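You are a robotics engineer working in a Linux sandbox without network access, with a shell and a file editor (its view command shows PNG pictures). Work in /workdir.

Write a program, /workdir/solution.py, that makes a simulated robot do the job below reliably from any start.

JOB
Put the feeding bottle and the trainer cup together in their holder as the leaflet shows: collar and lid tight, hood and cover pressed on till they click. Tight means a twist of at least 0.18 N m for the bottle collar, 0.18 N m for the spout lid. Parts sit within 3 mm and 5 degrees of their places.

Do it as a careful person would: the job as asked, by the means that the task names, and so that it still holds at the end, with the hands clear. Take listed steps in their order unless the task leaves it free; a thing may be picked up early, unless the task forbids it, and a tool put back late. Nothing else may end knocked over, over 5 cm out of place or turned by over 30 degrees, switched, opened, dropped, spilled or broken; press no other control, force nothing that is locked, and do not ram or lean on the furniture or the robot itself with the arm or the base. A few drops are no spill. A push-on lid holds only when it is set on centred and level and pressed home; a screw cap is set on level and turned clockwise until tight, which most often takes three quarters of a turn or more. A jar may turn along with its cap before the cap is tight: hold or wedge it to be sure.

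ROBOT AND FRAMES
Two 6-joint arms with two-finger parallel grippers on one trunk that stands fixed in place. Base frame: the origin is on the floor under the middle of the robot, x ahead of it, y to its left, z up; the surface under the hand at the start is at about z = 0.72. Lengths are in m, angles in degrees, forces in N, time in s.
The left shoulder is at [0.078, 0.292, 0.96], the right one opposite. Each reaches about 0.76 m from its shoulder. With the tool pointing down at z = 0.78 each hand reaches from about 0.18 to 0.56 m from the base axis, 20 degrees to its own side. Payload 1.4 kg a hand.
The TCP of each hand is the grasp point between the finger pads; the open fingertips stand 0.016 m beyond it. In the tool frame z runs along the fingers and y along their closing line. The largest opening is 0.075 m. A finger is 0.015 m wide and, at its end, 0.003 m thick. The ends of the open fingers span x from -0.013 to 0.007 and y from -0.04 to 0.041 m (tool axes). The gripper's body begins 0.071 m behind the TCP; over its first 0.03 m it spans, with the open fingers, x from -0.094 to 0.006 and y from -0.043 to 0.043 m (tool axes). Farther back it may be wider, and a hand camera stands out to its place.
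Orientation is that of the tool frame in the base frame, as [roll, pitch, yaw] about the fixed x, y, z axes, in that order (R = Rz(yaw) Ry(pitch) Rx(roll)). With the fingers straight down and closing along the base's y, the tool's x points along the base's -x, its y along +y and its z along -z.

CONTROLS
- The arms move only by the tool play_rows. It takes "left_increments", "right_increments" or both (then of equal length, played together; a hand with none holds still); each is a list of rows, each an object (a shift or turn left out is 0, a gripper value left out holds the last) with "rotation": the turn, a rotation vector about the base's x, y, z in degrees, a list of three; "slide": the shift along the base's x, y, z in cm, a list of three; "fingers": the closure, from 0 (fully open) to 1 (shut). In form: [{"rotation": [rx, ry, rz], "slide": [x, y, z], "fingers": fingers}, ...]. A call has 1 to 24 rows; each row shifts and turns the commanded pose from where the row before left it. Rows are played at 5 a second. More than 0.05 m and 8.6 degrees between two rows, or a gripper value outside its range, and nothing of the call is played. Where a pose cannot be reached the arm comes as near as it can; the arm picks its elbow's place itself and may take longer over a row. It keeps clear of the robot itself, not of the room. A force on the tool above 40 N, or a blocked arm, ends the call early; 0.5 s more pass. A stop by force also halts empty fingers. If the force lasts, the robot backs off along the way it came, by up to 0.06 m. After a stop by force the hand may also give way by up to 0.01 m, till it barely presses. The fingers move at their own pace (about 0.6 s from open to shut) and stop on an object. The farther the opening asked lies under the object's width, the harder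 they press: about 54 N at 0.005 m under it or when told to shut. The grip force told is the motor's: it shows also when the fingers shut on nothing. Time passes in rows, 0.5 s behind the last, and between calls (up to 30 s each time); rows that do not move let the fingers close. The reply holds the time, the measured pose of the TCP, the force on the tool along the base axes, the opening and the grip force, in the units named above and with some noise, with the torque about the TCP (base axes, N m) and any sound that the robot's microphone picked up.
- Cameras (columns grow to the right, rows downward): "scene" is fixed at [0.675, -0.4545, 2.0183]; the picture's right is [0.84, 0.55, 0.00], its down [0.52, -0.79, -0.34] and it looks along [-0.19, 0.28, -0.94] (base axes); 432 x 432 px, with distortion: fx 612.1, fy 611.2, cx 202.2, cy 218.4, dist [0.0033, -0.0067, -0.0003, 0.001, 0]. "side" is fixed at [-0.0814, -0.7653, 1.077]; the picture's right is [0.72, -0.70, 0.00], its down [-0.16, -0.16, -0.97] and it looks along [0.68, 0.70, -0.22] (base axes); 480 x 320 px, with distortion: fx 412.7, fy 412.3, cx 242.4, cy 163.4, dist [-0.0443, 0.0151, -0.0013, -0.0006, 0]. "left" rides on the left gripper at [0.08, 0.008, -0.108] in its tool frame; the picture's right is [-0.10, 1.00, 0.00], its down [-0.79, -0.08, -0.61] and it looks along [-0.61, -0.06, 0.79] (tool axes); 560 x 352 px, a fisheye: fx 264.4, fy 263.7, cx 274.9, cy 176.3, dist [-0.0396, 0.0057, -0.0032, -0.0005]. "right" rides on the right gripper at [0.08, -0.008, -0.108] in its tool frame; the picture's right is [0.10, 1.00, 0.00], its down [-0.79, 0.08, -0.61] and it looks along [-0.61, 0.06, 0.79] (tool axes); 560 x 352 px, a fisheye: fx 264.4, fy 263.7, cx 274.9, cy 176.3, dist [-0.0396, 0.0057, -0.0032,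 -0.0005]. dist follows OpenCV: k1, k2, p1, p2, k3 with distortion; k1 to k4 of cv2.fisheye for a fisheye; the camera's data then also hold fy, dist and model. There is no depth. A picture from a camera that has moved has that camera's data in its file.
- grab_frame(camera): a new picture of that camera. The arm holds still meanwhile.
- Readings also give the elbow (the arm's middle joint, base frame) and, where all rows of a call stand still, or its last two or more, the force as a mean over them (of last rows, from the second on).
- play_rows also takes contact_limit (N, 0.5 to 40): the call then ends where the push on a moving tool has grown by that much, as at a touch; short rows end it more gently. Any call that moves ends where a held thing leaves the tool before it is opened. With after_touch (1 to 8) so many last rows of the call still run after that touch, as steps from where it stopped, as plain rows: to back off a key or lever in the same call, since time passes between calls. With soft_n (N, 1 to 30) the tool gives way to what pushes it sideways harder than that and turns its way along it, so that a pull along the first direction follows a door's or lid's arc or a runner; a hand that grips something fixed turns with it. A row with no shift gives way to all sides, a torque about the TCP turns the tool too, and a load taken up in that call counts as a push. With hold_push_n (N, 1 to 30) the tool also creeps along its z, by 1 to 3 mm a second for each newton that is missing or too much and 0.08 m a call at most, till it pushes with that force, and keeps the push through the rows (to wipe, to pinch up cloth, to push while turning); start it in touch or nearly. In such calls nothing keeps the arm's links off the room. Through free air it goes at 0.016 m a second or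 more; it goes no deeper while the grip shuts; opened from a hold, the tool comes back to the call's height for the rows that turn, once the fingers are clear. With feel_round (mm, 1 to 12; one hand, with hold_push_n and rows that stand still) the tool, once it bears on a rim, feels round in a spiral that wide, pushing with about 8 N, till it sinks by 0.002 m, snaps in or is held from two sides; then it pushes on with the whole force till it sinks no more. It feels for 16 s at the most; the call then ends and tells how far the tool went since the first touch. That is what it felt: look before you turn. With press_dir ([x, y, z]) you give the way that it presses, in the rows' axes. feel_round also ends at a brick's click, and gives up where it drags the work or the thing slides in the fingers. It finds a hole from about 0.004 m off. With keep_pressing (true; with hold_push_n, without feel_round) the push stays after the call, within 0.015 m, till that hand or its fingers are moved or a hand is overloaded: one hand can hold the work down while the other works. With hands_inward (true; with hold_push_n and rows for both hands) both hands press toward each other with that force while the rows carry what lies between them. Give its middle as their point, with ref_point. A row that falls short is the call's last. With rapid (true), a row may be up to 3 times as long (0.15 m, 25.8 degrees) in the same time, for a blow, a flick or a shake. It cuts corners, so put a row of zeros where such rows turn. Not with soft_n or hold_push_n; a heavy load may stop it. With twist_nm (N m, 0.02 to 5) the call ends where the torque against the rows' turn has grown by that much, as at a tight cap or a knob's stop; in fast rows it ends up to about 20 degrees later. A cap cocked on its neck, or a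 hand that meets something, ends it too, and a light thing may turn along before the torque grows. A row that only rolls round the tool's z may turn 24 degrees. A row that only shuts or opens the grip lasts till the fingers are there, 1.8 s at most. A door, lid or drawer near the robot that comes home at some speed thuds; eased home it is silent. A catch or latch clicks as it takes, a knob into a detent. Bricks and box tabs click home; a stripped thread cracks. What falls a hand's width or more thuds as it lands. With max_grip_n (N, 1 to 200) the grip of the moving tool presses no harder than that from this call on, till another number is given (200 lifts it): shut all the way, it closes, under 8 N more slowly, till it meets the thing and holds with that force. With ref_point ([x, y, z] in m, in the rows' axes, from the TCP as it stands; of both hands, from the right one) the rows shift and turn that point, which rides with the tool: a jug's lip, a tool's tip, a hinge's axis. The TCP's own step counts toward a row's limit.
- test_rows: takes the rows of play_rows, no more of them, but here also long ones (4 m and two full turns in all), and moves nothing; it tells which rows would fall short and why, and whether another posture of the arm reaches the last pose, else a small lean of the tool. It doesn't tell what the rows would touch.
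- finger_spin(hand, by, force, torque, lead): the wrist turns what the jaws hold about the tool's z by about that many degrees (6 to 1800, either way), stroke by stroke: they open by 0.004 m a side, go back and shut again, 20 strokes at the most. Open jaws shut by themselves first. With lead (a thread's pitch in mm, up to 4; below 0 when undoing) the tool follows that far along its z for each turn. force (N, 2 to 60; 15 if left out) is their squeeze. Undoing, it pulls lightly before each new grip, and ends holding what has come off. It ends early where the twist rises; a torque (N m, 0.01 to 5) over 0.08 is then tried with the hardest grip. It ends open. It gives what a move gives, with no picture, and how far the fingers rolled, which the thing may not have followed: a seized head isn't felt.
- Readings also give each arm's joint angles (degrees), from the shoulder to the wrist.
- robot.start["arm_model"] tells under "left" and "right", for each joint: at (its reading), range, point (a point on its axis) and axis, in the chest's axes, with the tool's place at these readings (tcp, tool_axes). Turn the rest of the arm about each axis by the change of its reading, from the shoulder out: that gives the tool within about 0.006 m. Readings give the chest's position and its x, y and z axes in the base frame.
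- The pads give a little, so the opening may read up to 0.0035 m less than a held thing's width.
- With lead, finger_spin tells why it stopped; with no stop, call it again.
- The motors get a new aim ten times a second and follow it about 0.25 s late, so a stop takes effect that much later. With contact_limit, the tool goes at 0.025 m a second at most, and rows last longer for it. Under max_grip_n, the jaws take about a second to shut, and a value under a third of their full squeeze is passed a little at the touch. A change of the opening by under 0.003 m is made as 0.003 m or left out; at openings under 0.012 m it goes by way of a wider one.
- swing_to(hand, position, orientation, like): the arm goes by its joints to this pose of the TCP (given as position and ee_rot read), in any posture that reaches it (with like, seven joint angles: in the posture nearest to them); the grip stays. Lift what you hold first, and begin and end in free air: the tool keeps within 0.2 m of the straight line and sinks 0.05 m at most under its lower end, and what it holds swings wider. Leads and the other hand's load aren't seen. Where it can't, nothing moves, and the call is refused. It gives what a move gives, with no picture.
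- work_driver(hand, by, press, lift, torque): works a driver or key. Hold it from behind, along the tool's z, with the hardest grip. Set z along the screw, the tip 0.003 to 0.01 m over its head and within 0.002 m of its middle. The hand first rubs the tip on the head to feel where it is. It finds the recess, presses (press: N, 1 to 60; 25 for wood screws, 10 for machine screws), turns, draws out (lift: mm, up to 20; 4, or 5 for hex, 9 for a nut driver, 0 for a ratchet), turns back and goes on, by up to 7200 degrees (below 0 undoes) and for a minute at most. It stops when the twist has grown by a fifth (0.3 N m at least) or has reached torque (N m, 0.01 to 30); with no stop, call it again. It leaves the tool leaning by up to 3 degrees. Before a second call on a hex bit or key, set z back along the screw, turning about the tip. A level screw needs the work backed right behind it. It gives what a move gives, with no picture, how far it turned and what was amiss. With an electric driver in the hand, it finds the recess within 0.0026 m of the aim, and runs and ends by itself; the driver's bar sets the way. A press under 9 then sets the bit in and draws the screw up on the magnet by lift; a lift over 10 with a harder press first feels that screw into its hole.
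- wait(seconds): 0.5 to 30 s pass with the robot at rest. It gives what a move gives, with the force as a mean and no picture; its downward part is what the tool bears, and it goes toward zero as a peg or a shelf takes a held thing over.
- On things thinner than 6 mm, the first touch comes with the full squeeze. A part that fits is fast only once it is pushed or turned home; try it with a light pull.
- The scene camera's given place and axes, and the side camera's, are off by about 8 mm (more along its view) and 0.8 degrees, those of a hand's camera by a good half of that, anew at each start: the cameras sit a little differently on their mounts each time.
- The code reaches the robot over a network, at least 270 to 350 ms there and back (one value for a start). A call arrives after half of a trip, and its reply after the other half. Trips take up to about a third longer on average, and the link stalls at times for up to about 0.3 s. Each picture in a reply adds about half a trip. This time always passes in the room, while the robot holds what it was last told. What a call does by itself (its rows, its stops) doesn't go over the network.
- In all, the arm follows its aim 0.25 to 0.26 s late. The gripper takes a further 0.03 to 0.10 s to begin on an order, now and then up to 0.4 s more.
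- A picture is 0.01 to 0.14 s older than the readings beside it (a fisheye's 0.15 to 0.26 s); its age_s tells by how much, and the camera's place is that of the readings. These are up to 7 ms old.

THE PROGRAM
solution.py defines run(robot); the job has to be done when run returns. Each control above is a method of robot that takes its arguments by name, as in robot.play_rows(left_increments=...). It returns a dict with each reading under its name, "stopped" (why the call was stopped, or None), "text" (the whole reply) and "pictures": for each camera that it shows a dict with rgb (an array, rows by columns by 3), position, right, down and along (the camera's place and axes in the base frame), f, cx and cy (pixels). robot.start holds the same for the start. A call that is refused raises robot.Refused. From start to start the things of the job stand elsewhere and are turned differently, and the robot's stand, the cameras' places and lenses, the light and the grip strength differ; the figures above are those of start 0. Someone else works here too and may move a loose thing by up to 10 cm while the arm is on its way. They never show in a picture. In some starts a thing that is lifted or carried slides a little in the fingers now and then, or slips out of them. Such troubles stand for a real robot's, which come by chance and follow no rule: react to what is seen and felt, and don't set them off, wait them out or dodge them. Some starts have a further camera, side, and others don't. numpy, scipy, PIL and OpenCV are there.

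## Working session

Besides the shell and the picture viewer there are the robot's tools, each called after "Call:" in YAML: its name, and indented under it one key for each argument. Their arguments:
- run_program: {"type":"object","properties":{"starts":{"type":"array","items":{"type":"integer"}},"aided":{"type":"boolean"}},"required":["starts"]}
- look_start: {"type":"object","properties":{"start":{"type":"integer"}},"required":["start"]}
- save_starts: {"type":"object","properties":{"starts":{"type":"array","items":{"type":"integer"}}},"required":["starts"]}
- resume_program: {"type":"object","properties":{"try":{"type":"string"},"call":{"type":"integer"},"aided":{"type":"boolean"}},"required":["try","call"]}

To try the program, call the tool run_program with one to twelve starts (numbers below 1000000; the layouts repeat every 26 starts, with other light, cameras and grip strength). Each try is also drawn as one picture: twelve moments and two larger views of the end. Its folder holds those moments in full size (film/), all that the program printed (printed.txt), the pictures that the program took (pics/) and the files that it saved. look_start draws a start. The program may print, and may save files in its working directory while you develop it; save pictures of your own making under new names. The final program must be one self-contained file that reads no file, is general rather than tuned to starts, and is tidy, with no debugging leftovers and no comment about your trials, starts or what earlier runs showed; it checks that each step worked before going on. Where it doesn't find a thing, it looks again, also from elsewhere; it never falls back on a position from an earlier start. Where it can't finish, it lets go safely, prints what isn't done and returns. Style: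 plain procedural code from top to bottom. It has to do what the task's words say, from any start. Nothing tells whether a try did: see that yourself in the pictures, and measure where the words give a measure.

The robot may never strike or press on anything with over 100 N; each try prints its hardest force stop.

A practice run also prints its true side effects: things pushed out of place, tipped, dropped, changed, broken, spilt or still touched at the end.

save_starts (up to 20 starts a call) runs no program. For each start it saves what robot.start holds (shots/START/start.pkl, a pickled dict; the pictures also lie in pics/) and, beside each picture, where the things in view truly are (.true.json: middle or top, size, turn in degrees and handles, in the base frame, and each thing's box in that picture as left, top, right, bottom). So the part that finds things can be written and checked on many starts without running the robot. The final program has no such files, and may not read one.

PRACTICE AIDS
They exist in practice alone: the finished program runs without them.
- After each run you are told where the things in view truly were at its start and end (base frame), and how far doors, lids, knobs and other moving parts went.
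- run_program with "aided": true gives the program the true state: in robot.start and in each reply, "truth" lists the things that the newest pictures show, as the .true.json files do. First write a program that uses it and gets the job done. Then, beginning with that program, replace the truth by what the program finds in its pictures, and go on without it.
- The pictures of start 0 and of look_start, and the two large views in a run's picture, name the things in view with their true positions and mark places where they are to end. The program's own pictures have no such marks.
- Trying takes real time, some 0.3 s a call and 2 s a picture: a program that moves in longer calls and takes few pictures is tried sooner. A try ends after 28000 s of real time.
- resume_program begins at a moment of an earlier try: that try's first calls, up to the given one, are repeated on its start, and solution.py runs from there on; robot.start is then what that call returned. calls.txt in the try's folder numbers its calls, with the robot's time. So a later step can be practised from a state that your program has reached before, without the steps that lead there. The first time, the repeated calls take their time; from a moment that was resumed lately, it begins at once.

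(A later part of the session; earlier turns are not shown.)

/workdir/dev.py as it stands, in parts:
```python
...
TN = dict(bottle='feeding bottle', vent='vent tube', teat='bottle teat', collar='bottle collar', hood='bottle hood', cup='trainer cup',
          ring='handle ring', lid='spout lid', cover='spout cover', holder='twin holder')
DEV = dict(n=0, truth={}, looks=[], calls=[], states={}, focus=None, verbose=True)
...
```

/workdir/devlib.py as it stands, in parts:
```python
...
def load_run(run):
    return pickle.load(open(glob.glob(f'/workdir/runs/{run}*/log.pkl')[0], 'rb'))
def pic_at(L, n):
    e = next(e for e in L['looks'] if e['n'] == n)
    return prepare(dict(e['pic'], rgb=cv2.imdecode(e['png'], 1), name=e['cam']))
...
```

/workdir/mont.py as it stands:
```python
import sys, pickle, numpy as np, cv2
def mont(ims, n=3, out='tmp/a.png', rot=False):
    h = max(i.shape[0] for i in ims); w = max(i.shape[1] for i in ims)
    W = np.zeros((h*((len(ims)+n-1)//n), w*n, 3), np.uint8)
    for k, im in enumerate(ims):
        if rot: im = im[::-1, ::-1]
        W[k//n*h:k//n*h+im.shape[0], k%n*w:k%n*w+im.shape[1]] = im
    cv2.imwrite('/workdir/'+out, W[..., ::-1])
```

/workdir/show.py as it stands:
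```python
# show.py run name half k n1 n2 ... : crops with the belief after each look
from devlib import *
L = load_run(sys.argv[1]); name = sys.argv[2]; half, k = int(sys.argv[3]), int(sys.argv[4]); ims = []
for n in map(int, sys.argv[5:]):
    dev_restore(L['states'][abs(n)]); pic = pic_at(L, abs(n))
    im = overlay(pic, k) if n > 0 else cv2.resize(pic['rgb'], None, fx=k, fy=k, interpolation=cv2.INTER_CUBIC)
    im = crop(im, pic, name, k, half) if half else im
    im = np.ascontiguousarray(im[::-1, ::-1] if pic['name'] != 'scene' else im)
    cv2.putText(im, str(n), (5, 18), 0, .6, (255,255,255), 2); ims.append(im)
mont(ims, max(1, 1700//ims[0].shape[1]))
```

View /workdir/tmp/a.png

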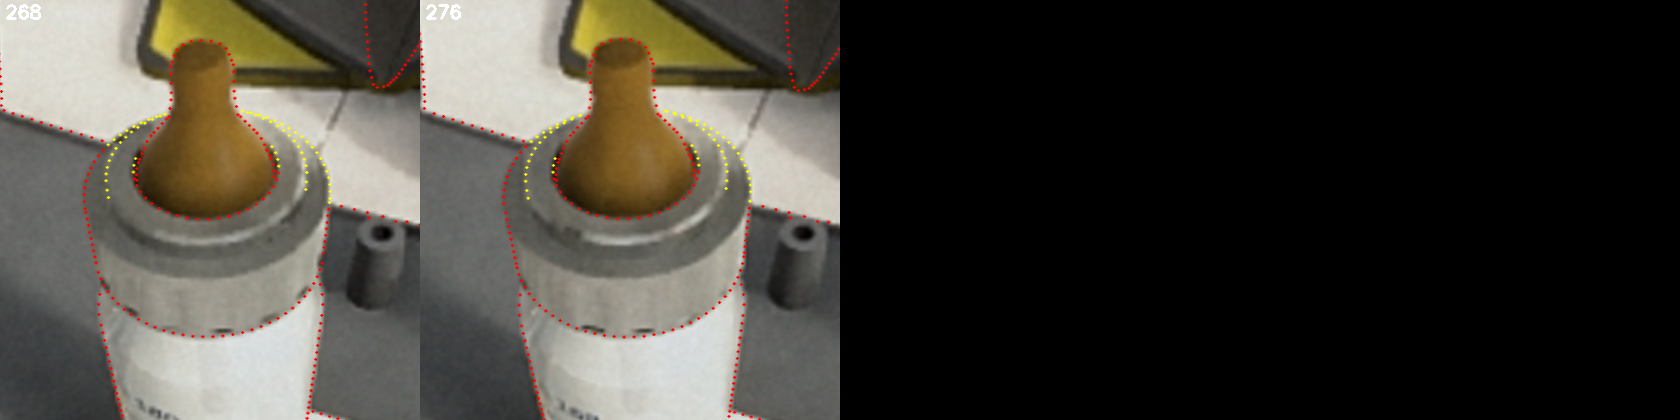

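```bash
cd /workdir && sed -n '/== #[0-9]* bring bottle/,/#60 /p' runs/022_start17/printed.txt | cut -c1-200 | head -70; python3 show.py 022_start17 bottle 110 2 34 40 41 42 43 44 45 46 2>&1 | tail -1
```

```text
== #15 bring bottle
== #15 locate bottle
bottle left 22 yaw -15 cost 0.3
== #15 take_hold bottle left 25
  #16 t35 r 9x cmd[-100.9 -182.6    8.9] rot[ 5.2 -5.6 16.7] mv[ -94.9 -184.4    9.6] F[ 2.  -0.1  0.8] Tz-0.05 op74.9 g0   
  #17 t38 l 13x cmd[ 203.1 -206.7  -70.4] rot[-0.9  4.6 26.9] mv[ 201.5 -205.1  -65.6] F[-4.8  1.6 -0.2] Tz-0.08 op72.2 g0   
  #18 t40 l 3x cmd[0. 0. 0.] rot[0. 0. 0.] mv[ 0.1 -0.4 -0.9] F[-3.3  1.2 -0.5] Tz-0.03 op72.2 g0 {'max_grip_n': 200}  
 #19 fit l bottle true[ 82. 148.   0.] yaw-90.0 tilt0 err[-0.5  0.9  0.1] lean0.3 | 
  #20 t43 l 10x cmd[ -6.3   4.6 -62.5] rot[ 0.8  0.4 -0.7] mv[ -1.2   2.  -57. ] F[ 1.8 -0.8  0.9] Tz-0.01 op72.2 g0   
 #21 fit l bottle true[ 82. 148.   0.] yaw-90.0 tilt0 err[-0.7  0.8  0.2] lean0.2 | 
  #22 t45 l 2x cmd[-0.8  1.1 -7.9] rot[ 0.  0. -0.] mv[-1.7  0.8 -7.3] F[-0.2  0.2  0.4] Tz0.08 op72.2 g0   
  #23 t46 l 1x cmd[ 1.6 -0.7  1.5] rot[-0.1 -0.3 -0. ] mv[-0.9 -0.4 -2.4] F[-3.5  1.7  0.5] Tz0.02 op72.2 g0   
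  #24 t47 l 1x cmd[3.4 0.3 5. ] rot[-0.3 -0.7  0.2] mv[1.6 0.4 0.9] F[-5.1  1.1  0. ] Tz0.02 op72.2 g0   
 #25 fit l bottle true[ 82. 148.   0.] yaw-90.0 tilt0 err[-0.9  0.8  0.2] lean0.2 | 
  #26 t50 l 3x cmd[0. 0. 0.] rot[0. 0. 0.] mv[ 1.3 -0.7  1.4] F[-1.4  1.2 -0.7] Tz0.02 op49.9 g27 {'max_grip_n': 25}  
 #27 fit l bottle true[ 82. 148.   0.] yaw-90.0 tilt0 err[-0.8  0.5  0.5] lean0.4 | 
  #28 t52 l 3x cmd[ 1.5 -0.8 32.5] rot[-0.4 -0.8 -0. ] mv[-1.3  0.8 18.9] F[-0.3 -0.3 -2.2] Tz-0.03 op49.9 g27   
 #29 fit l bottle true[ 80. 149.  18.] yaw-90.0 tilt1 err[-0.8  0.4  0.2] lean0.5 | 
== #29 set_on bottle left 345
  #30 t55 l 1x cmd[-1.9  0.6 22.9] rot[ 0.2  0.4 -0. ] mv[-1.6  0.6 22.7] F[ 0.2 -0.8 -1.5] Tz-0.03 op49.9 g27   
  #31 t57 l 6x cmd[ -84.7 -100.9   -5.3] rot[ -0.8   0.4 -15.6] mv[-81.4 -97.1  -1.9] F[ 3.4 -2.5 -0.3] Tz0.01 op49.9 g27   
  #32 t58 l 1x cmd[ -1.2   0.9 -16.1] rot[0.7 1.1 0. ] mv[ 1.2 -1.7 -2.1] F[-2.1  1.8  0.3] Tz0.04 op49.9 g26   
  #33 t62 r 12x cmd[ 50.8 274.9 -77.4] rot[-2.   0.7 12.2] mv[ 43.7 275.1 -76. ] F[-1.7 -1.   0.3] Tz0.06 op74.9 g0   
 #34 fit l ?bottle true[ 1. 54. 38.] yaw-105.0 tilt1 err[-3.8  1.6 -0.9] lean9.0 | 
 #35 fit r ?bottle true[ 1. 54. 38.] yaw-105.0 tilt1 err[-3.8  1.6 -0.9] lean9.0 | BAD ['bottle']
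 #36 fit l bottle true[ 1. 54. 38.] yaw-105.0 tilt1 err[-3.7  1.5 -0.5] lean9.4 | 
  #37 t69 l 2x cmd[-1.  -0.2  3.5] rot[-5.2 -9.3  0.4] mv[-3.1  1.1 -8.9] F[ 3.1 -1.3 -0.9] Tz-0.01 op49.9 g27   
  #38 t70 l 1x cmd[ 0.4  0.3 -0.1] rot[ 0.1  0.  -0. ] mv[-0.5 -0.1 -0.7] F[ 2.2 -1.8 -1.1] Tz0.01 op49.9 g26   
  #39 t71 l 1x cmd[ 0.1  0.1 -0. ] rot[ 0.1 -0.  -0.1] mv[-0.1  0.   0. ] F[ 2.5 -1.1 -0.6] Tz0.00 op49.9 g27   
  #40 t72 l 1x cmd[ 0.1  0.1 -0. ] rot[ 0.1 -0.  -0.1] mv[0.1 0.2 0. ] F[ 1.4 -0.6 -0.6] Tz0.03 op49.9 g26   
 #41 fit l ?bottle true[ 2. 52. 26.] yaw-105.0 tilt8 err[-5.3  2.4 -0.4] lean4.1 | 
 #42 fit r ?bottle true[ 2. 52. 26.] yaw-105.0 tilt8 err[-5.3  2.4 -0.4] lean4.1 | BAD ['bottle']
 #43 fit l ?bottle true[ 2. 52. 26.] yaw-105.0 tilt8 err[-5.3  2.3  0.1] lean4.9 | 
 #44 fit l ?bottle true[ 2. 52. 26.] yaw-105.0 tilt8 err[-4.   1.7  1.4] lean8.0 | 
 #45 fit r ?bottle true[ 2. 52. 26.] yaw-105.0 tilt8 err[-4.   1.7  1.4] lean8.0 | BAD ['bottle']
 #46 fit l ?bottle true[ 2. 52. 26.] yaw-105.0 tilt8 err[-3.8  1.6  1.3] lean8.1 | 
 #47 fit l ?bottle true[ 2. 52. 26.] yaw-105.0 tilt8 err[-3.4  1.4  1.2] lean8.8 | 
 #48 fit r ?bottle true[ 2. 52. 26.] yaw-105.0 tilt8 err[-3.4  1.4  1.2] lean8.8 | BAD ['bottle']
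 #49 fit l ?bottle true[ 2. 52. 26.] yaw-105.0 tilt8 err[-3.3  1.2  0.7] lean8.5 | 
TROUBLE the bottle is not seen in the fingers
== #49 let_go bottle
  #50 t93 l 4x cmd[-1.   1.2 -5.7] rot[0.4 1.4 0.3] mv[-0.8  0.3 -0.2] F[-0.6  0.5 -1.1] Tz-0.01 op49.9 g26   
== #50 put_down bottle left
  #51 t97 r 12x cmd[ -51.2 -274.6   77.8] rot[  2.   -0.6 -12.5] mv[ -45.4 -275.4   75.2] F[ 3.2 -0.8  1.2] Tz0.00 op74.9 g0   
  #52 t98 l 2x cmd[ 1.2 -0.4 49.7] rot[-0.2 -0.9 -0.1] mv[ 0.   0.3 40. ] F[-0.3  0.5 -2.9] Tz-0.01 op49.9 g27   
  #53 t103 l 19x cmd[ 55.   78.4 -13.4] rot[-11.7   4.  -86. ] mv[75.6 71.5  0.7] F[ 1.9 -0.3 -0.1] Tz-0.03 op49.9 g27   
  #54 t104 l 1x cmd[-4.2  1.4 11.8] rot[-0.1 -0.4  0. ] mv[-5.2  1.6 -4.9] F[ 4.6 -1.3 -1.7] Tz0.01 op49.9 g27   
  #55 t105 l 1x cmd[-2.8  1.1  2.7] rot[0.1 0.5 0.3] mv[-6.4  2.   7.1] F[ 3.7 -1.1 -0.2] Tz0.01 op49.9 g27   
  #56 t106 l 3x cmd[ -0.2   0.6 -61.7] rot[ 0.5  2.2 -1. ] mv[-12.7   3.9 -44.8] F[ 1.  -0.4  0.3] Tz-0.02 op49.9 g27   
  #57 t107 l 1x cmd[ 1.4  1.3 -1.2] rot[ 0.5 -0.5 -0.1] mv[-0.1  0.1 -4.2] F[-2.  -0.2  1.1] Tz0.04 op49.9 g27   
  #58 t108 l 1x cmd[ 2.8 -0.8  1.1] rot[-0.2 -0.7 -0. ] mv[ 0.8 -0.2  0.1] F[-2.4  1.4 -0.1] Tz0.02 op49.9 g26   
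  #59 t110 l 4x cmd[ -0.4   0.1 -21.4] rot[-0.  -0.1  0. ] mv[  3.4  -0.8 -17.9] F[-1.  -0.1  0.7] Tz0.01 op49.9 g26   
  #60 t111 l 1x cmd[-0.3 -0.7  0. ] rot[ 0.  -0.  -0.1] mv[ 0.   0.  -1.1] F[-0.4  0.   2.6] Tz0.03 op49.9 g26   
== #73 bring bottle
== #73 locate bottle
  #74 t134 l 14x cmd[  58.9 -246.9   -7.6] rot[ 3.1 12.6 41.3] mv[  59.5 -245.1   -4. ] F[-3.2  2.5 -1.6] Tz-0.04 op74.9 g0   
 #75 fit l 
 #75 fit l 
  #76 t137 l 6x cmd[31.4 61.2  5.8] rot[ -0.7  -3.7 -25.6] mv[31.  60.   0.8] F[ 2.9 -0.9  1.3] Tz0.03 op74.9 g0   
 #77 fit l 
 #77 fit l 
  #78 t140 l 9x cmd[-87.  186.4   5.9] rot[ -2.3  -9.8 -16.4] mv[-87.  186.9   9.2] F[3.2 0.8 1.8] Tz0.02 op74.9 g0   
  #79 t142 l 1x cmd[ 0.  -1.5 -8.5] rot[0.5 1.9 0.2] mv[ 0.3 -1.7 -4.3] F[0.2 0.9 1.6] Tz-0.05 op74.9 g0   
  #80 t145 r 15x cmd[ 73.2 245.1  -8.9] rot[ -5.6   4.1 -41.8] mv[ 70.7 243.1  -7.6] F[1.  0.3 1. ] Tz0.03 op74.9 g0   
 #81 fit r 
 #81 fit r bottle true[ 28. 114.   2.] yaw168.0 tilt7 err[-0.5  1.5 -0.7] lean3.1 | 
bottle left 22 yaw -30 cost 0.2
== #81 take_hold bottle left 25
  #82 t152 r 15x cmd[ -74.4 -243.4   10.1] rot[ 5.9 -4.2 42.1] mv[ -69.5 -242.1    8.9] F[ 2.3 -1.2 -0.3] Tz-0.03 op74.9 g0   
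  #83 t155 l 12x cmd[ 147.2 -241.3  -62.2] rot[-1.5  1.8 11.3] mv[ 145.  -239.9  -63.9] F[-3.1  2.5 -0.9] Tz-0.03 op71.8 g0   
StopIteration
```

```bash
cd /workdir && python3 show.py 022_start17 bottle 135 2 29 34 35 -29 -34 -35 2>&1 | tail -1
```

```text
(no output)
```

View /workdir/tmp/a.png

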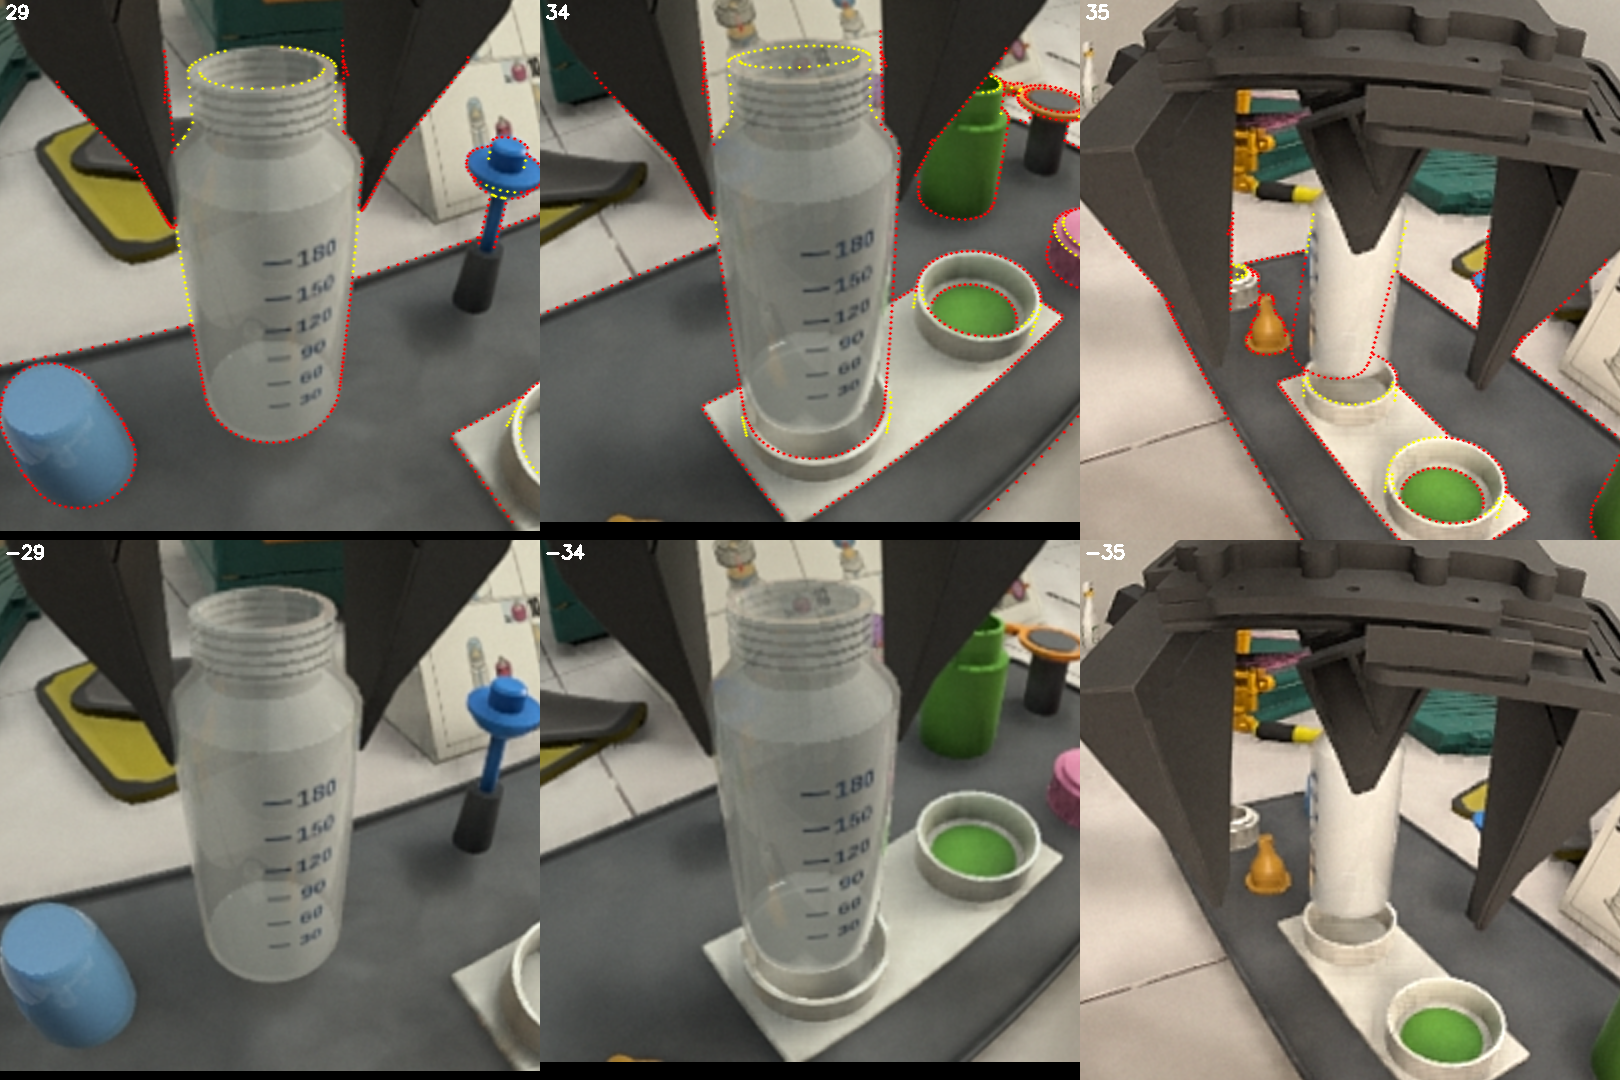

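```bash
cd /workdir && cat > t14.py <<'E'
from devlib import *
ims = []
for run in ('022_start3', '022_start14', '022_start16'):
    L = load_run(run); last = None
    for e in L['looks']:
        t = next((t for t in e['truth'] or [] if t['name'] == 'handle ring'), None)
        if t:
            key = (np.round(t['centre'], 3).tolist(), t.get('yaw'), t.get('tilt'))
            if last is None or abs(np.subtract(key[0], last[0])).max() > .002:
                tm = next(c for c in L['calls'] if c['n'] == e['n'])['reply']['time_s']
                print(run, e['n'], tm, key)
            last = key
    ns = [e['n'] for e in L['looks'] if e['cam'] == 'right'][-9:]
    print(ns)
    for n in (ns[1], ns[3], ns[-2]):
        ims.append(np.ascontiguousarray(pic_at(L, n)['rgb'][::-1, ::-1]))
mont(ims, 3)
E
python3 t14.py
```

```text
Traceback (most recent call last):
  File "/workdir/t14.py", line 10, in <module>
    tm = next(c for c in L['calls'] if c['n'] == e['n'])['reply']['time_s']
         ~~~~~~~~~~~~~~~~~~~~~~~~~~~~~~~~~~~~~~~~~~~~~~~~~~~~~~~~^^^^^^^^^^
KeyError: 'time_s'
```

View /workdir/tmp/a.png

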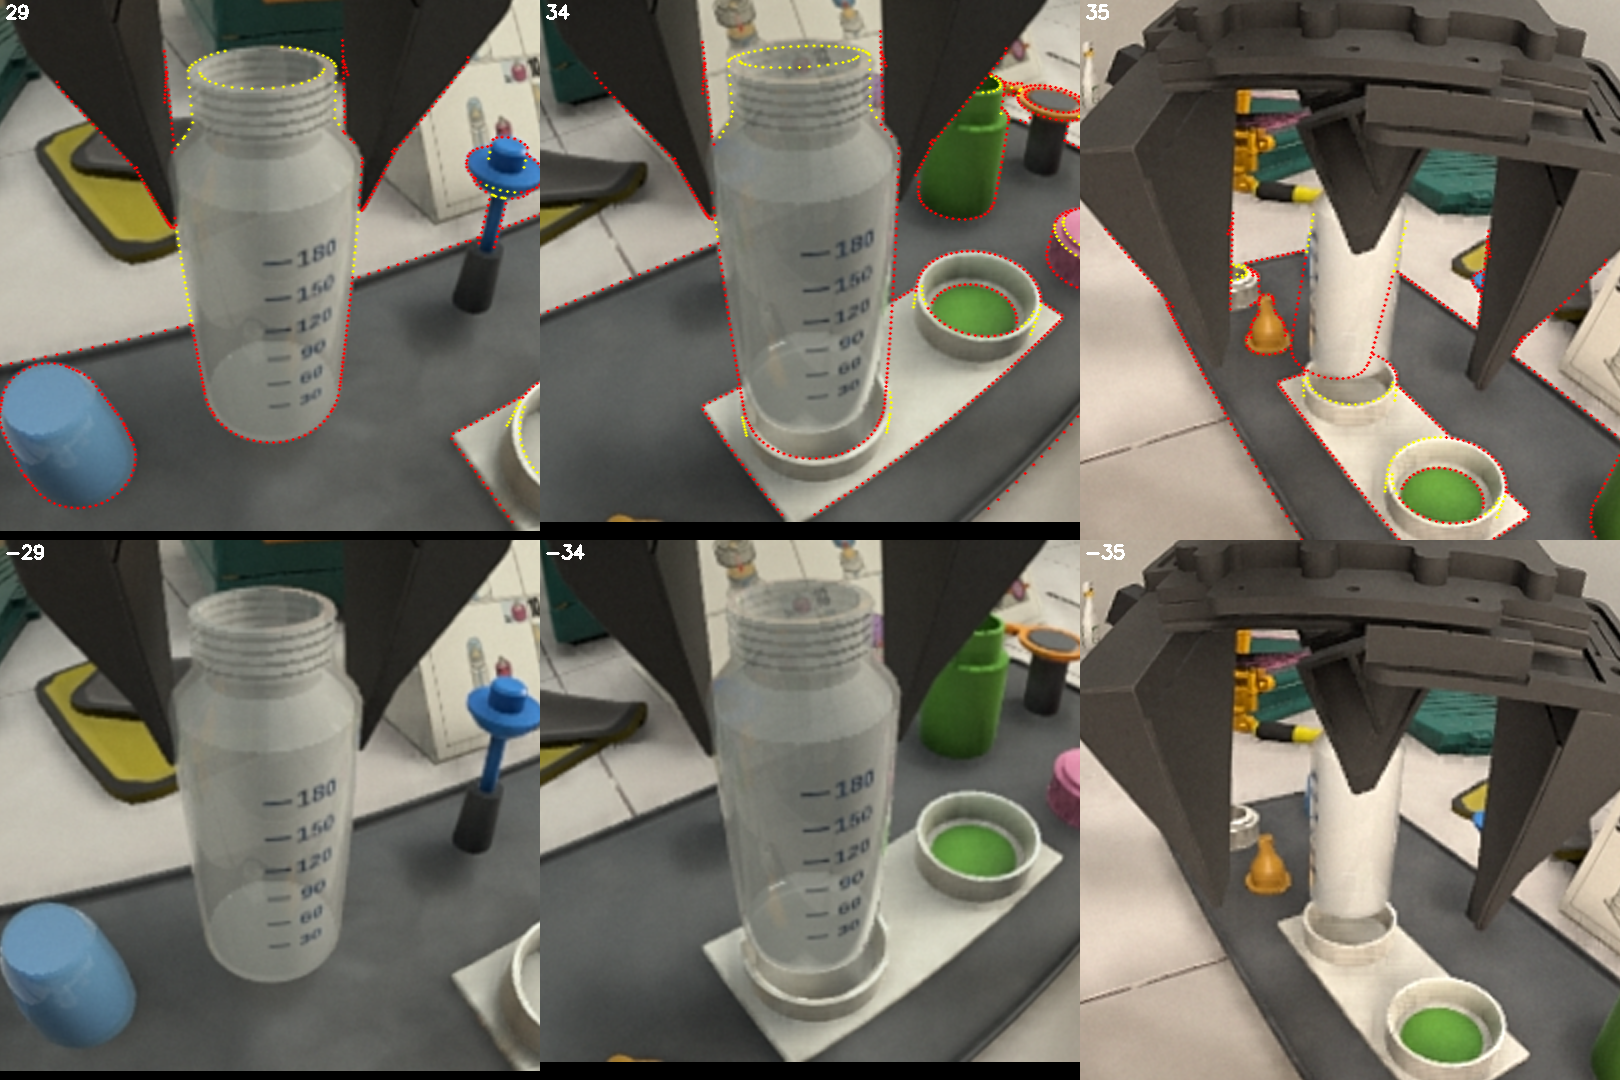

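```bash
cd /workdir && sed -i "s/\['reply'\]\['time_s'\]/['reply'].get('time_s')/" t14.py && python3 t14.py
```

```text
022_start3 2 None ([0.52, -0.316, 0.746], -132.0, 3)
022_start3 58 None ([0.539, -0.333, 0.736], -131.0, 63)
[460, 462, 467, 474, 481, 483, 491, 493, 495]
022_start14 2 None ([0.523, -0.219, 0.746], 43.0, 3)
022_start14 56 None ([0.54, -0.238, 0.736], 38.0, 63)
[444, 446, 451, 459, 466, 468, 476, 478, 480]
022_start16 2 None ([0.521, -0.272, 0.746], 126.0, 3)
022_start16 65 None ([0.503, -0.285, 0.736], 133.0, 63)
[521, 531, 533, 536, 544, 546, 554, 556, 558]
```

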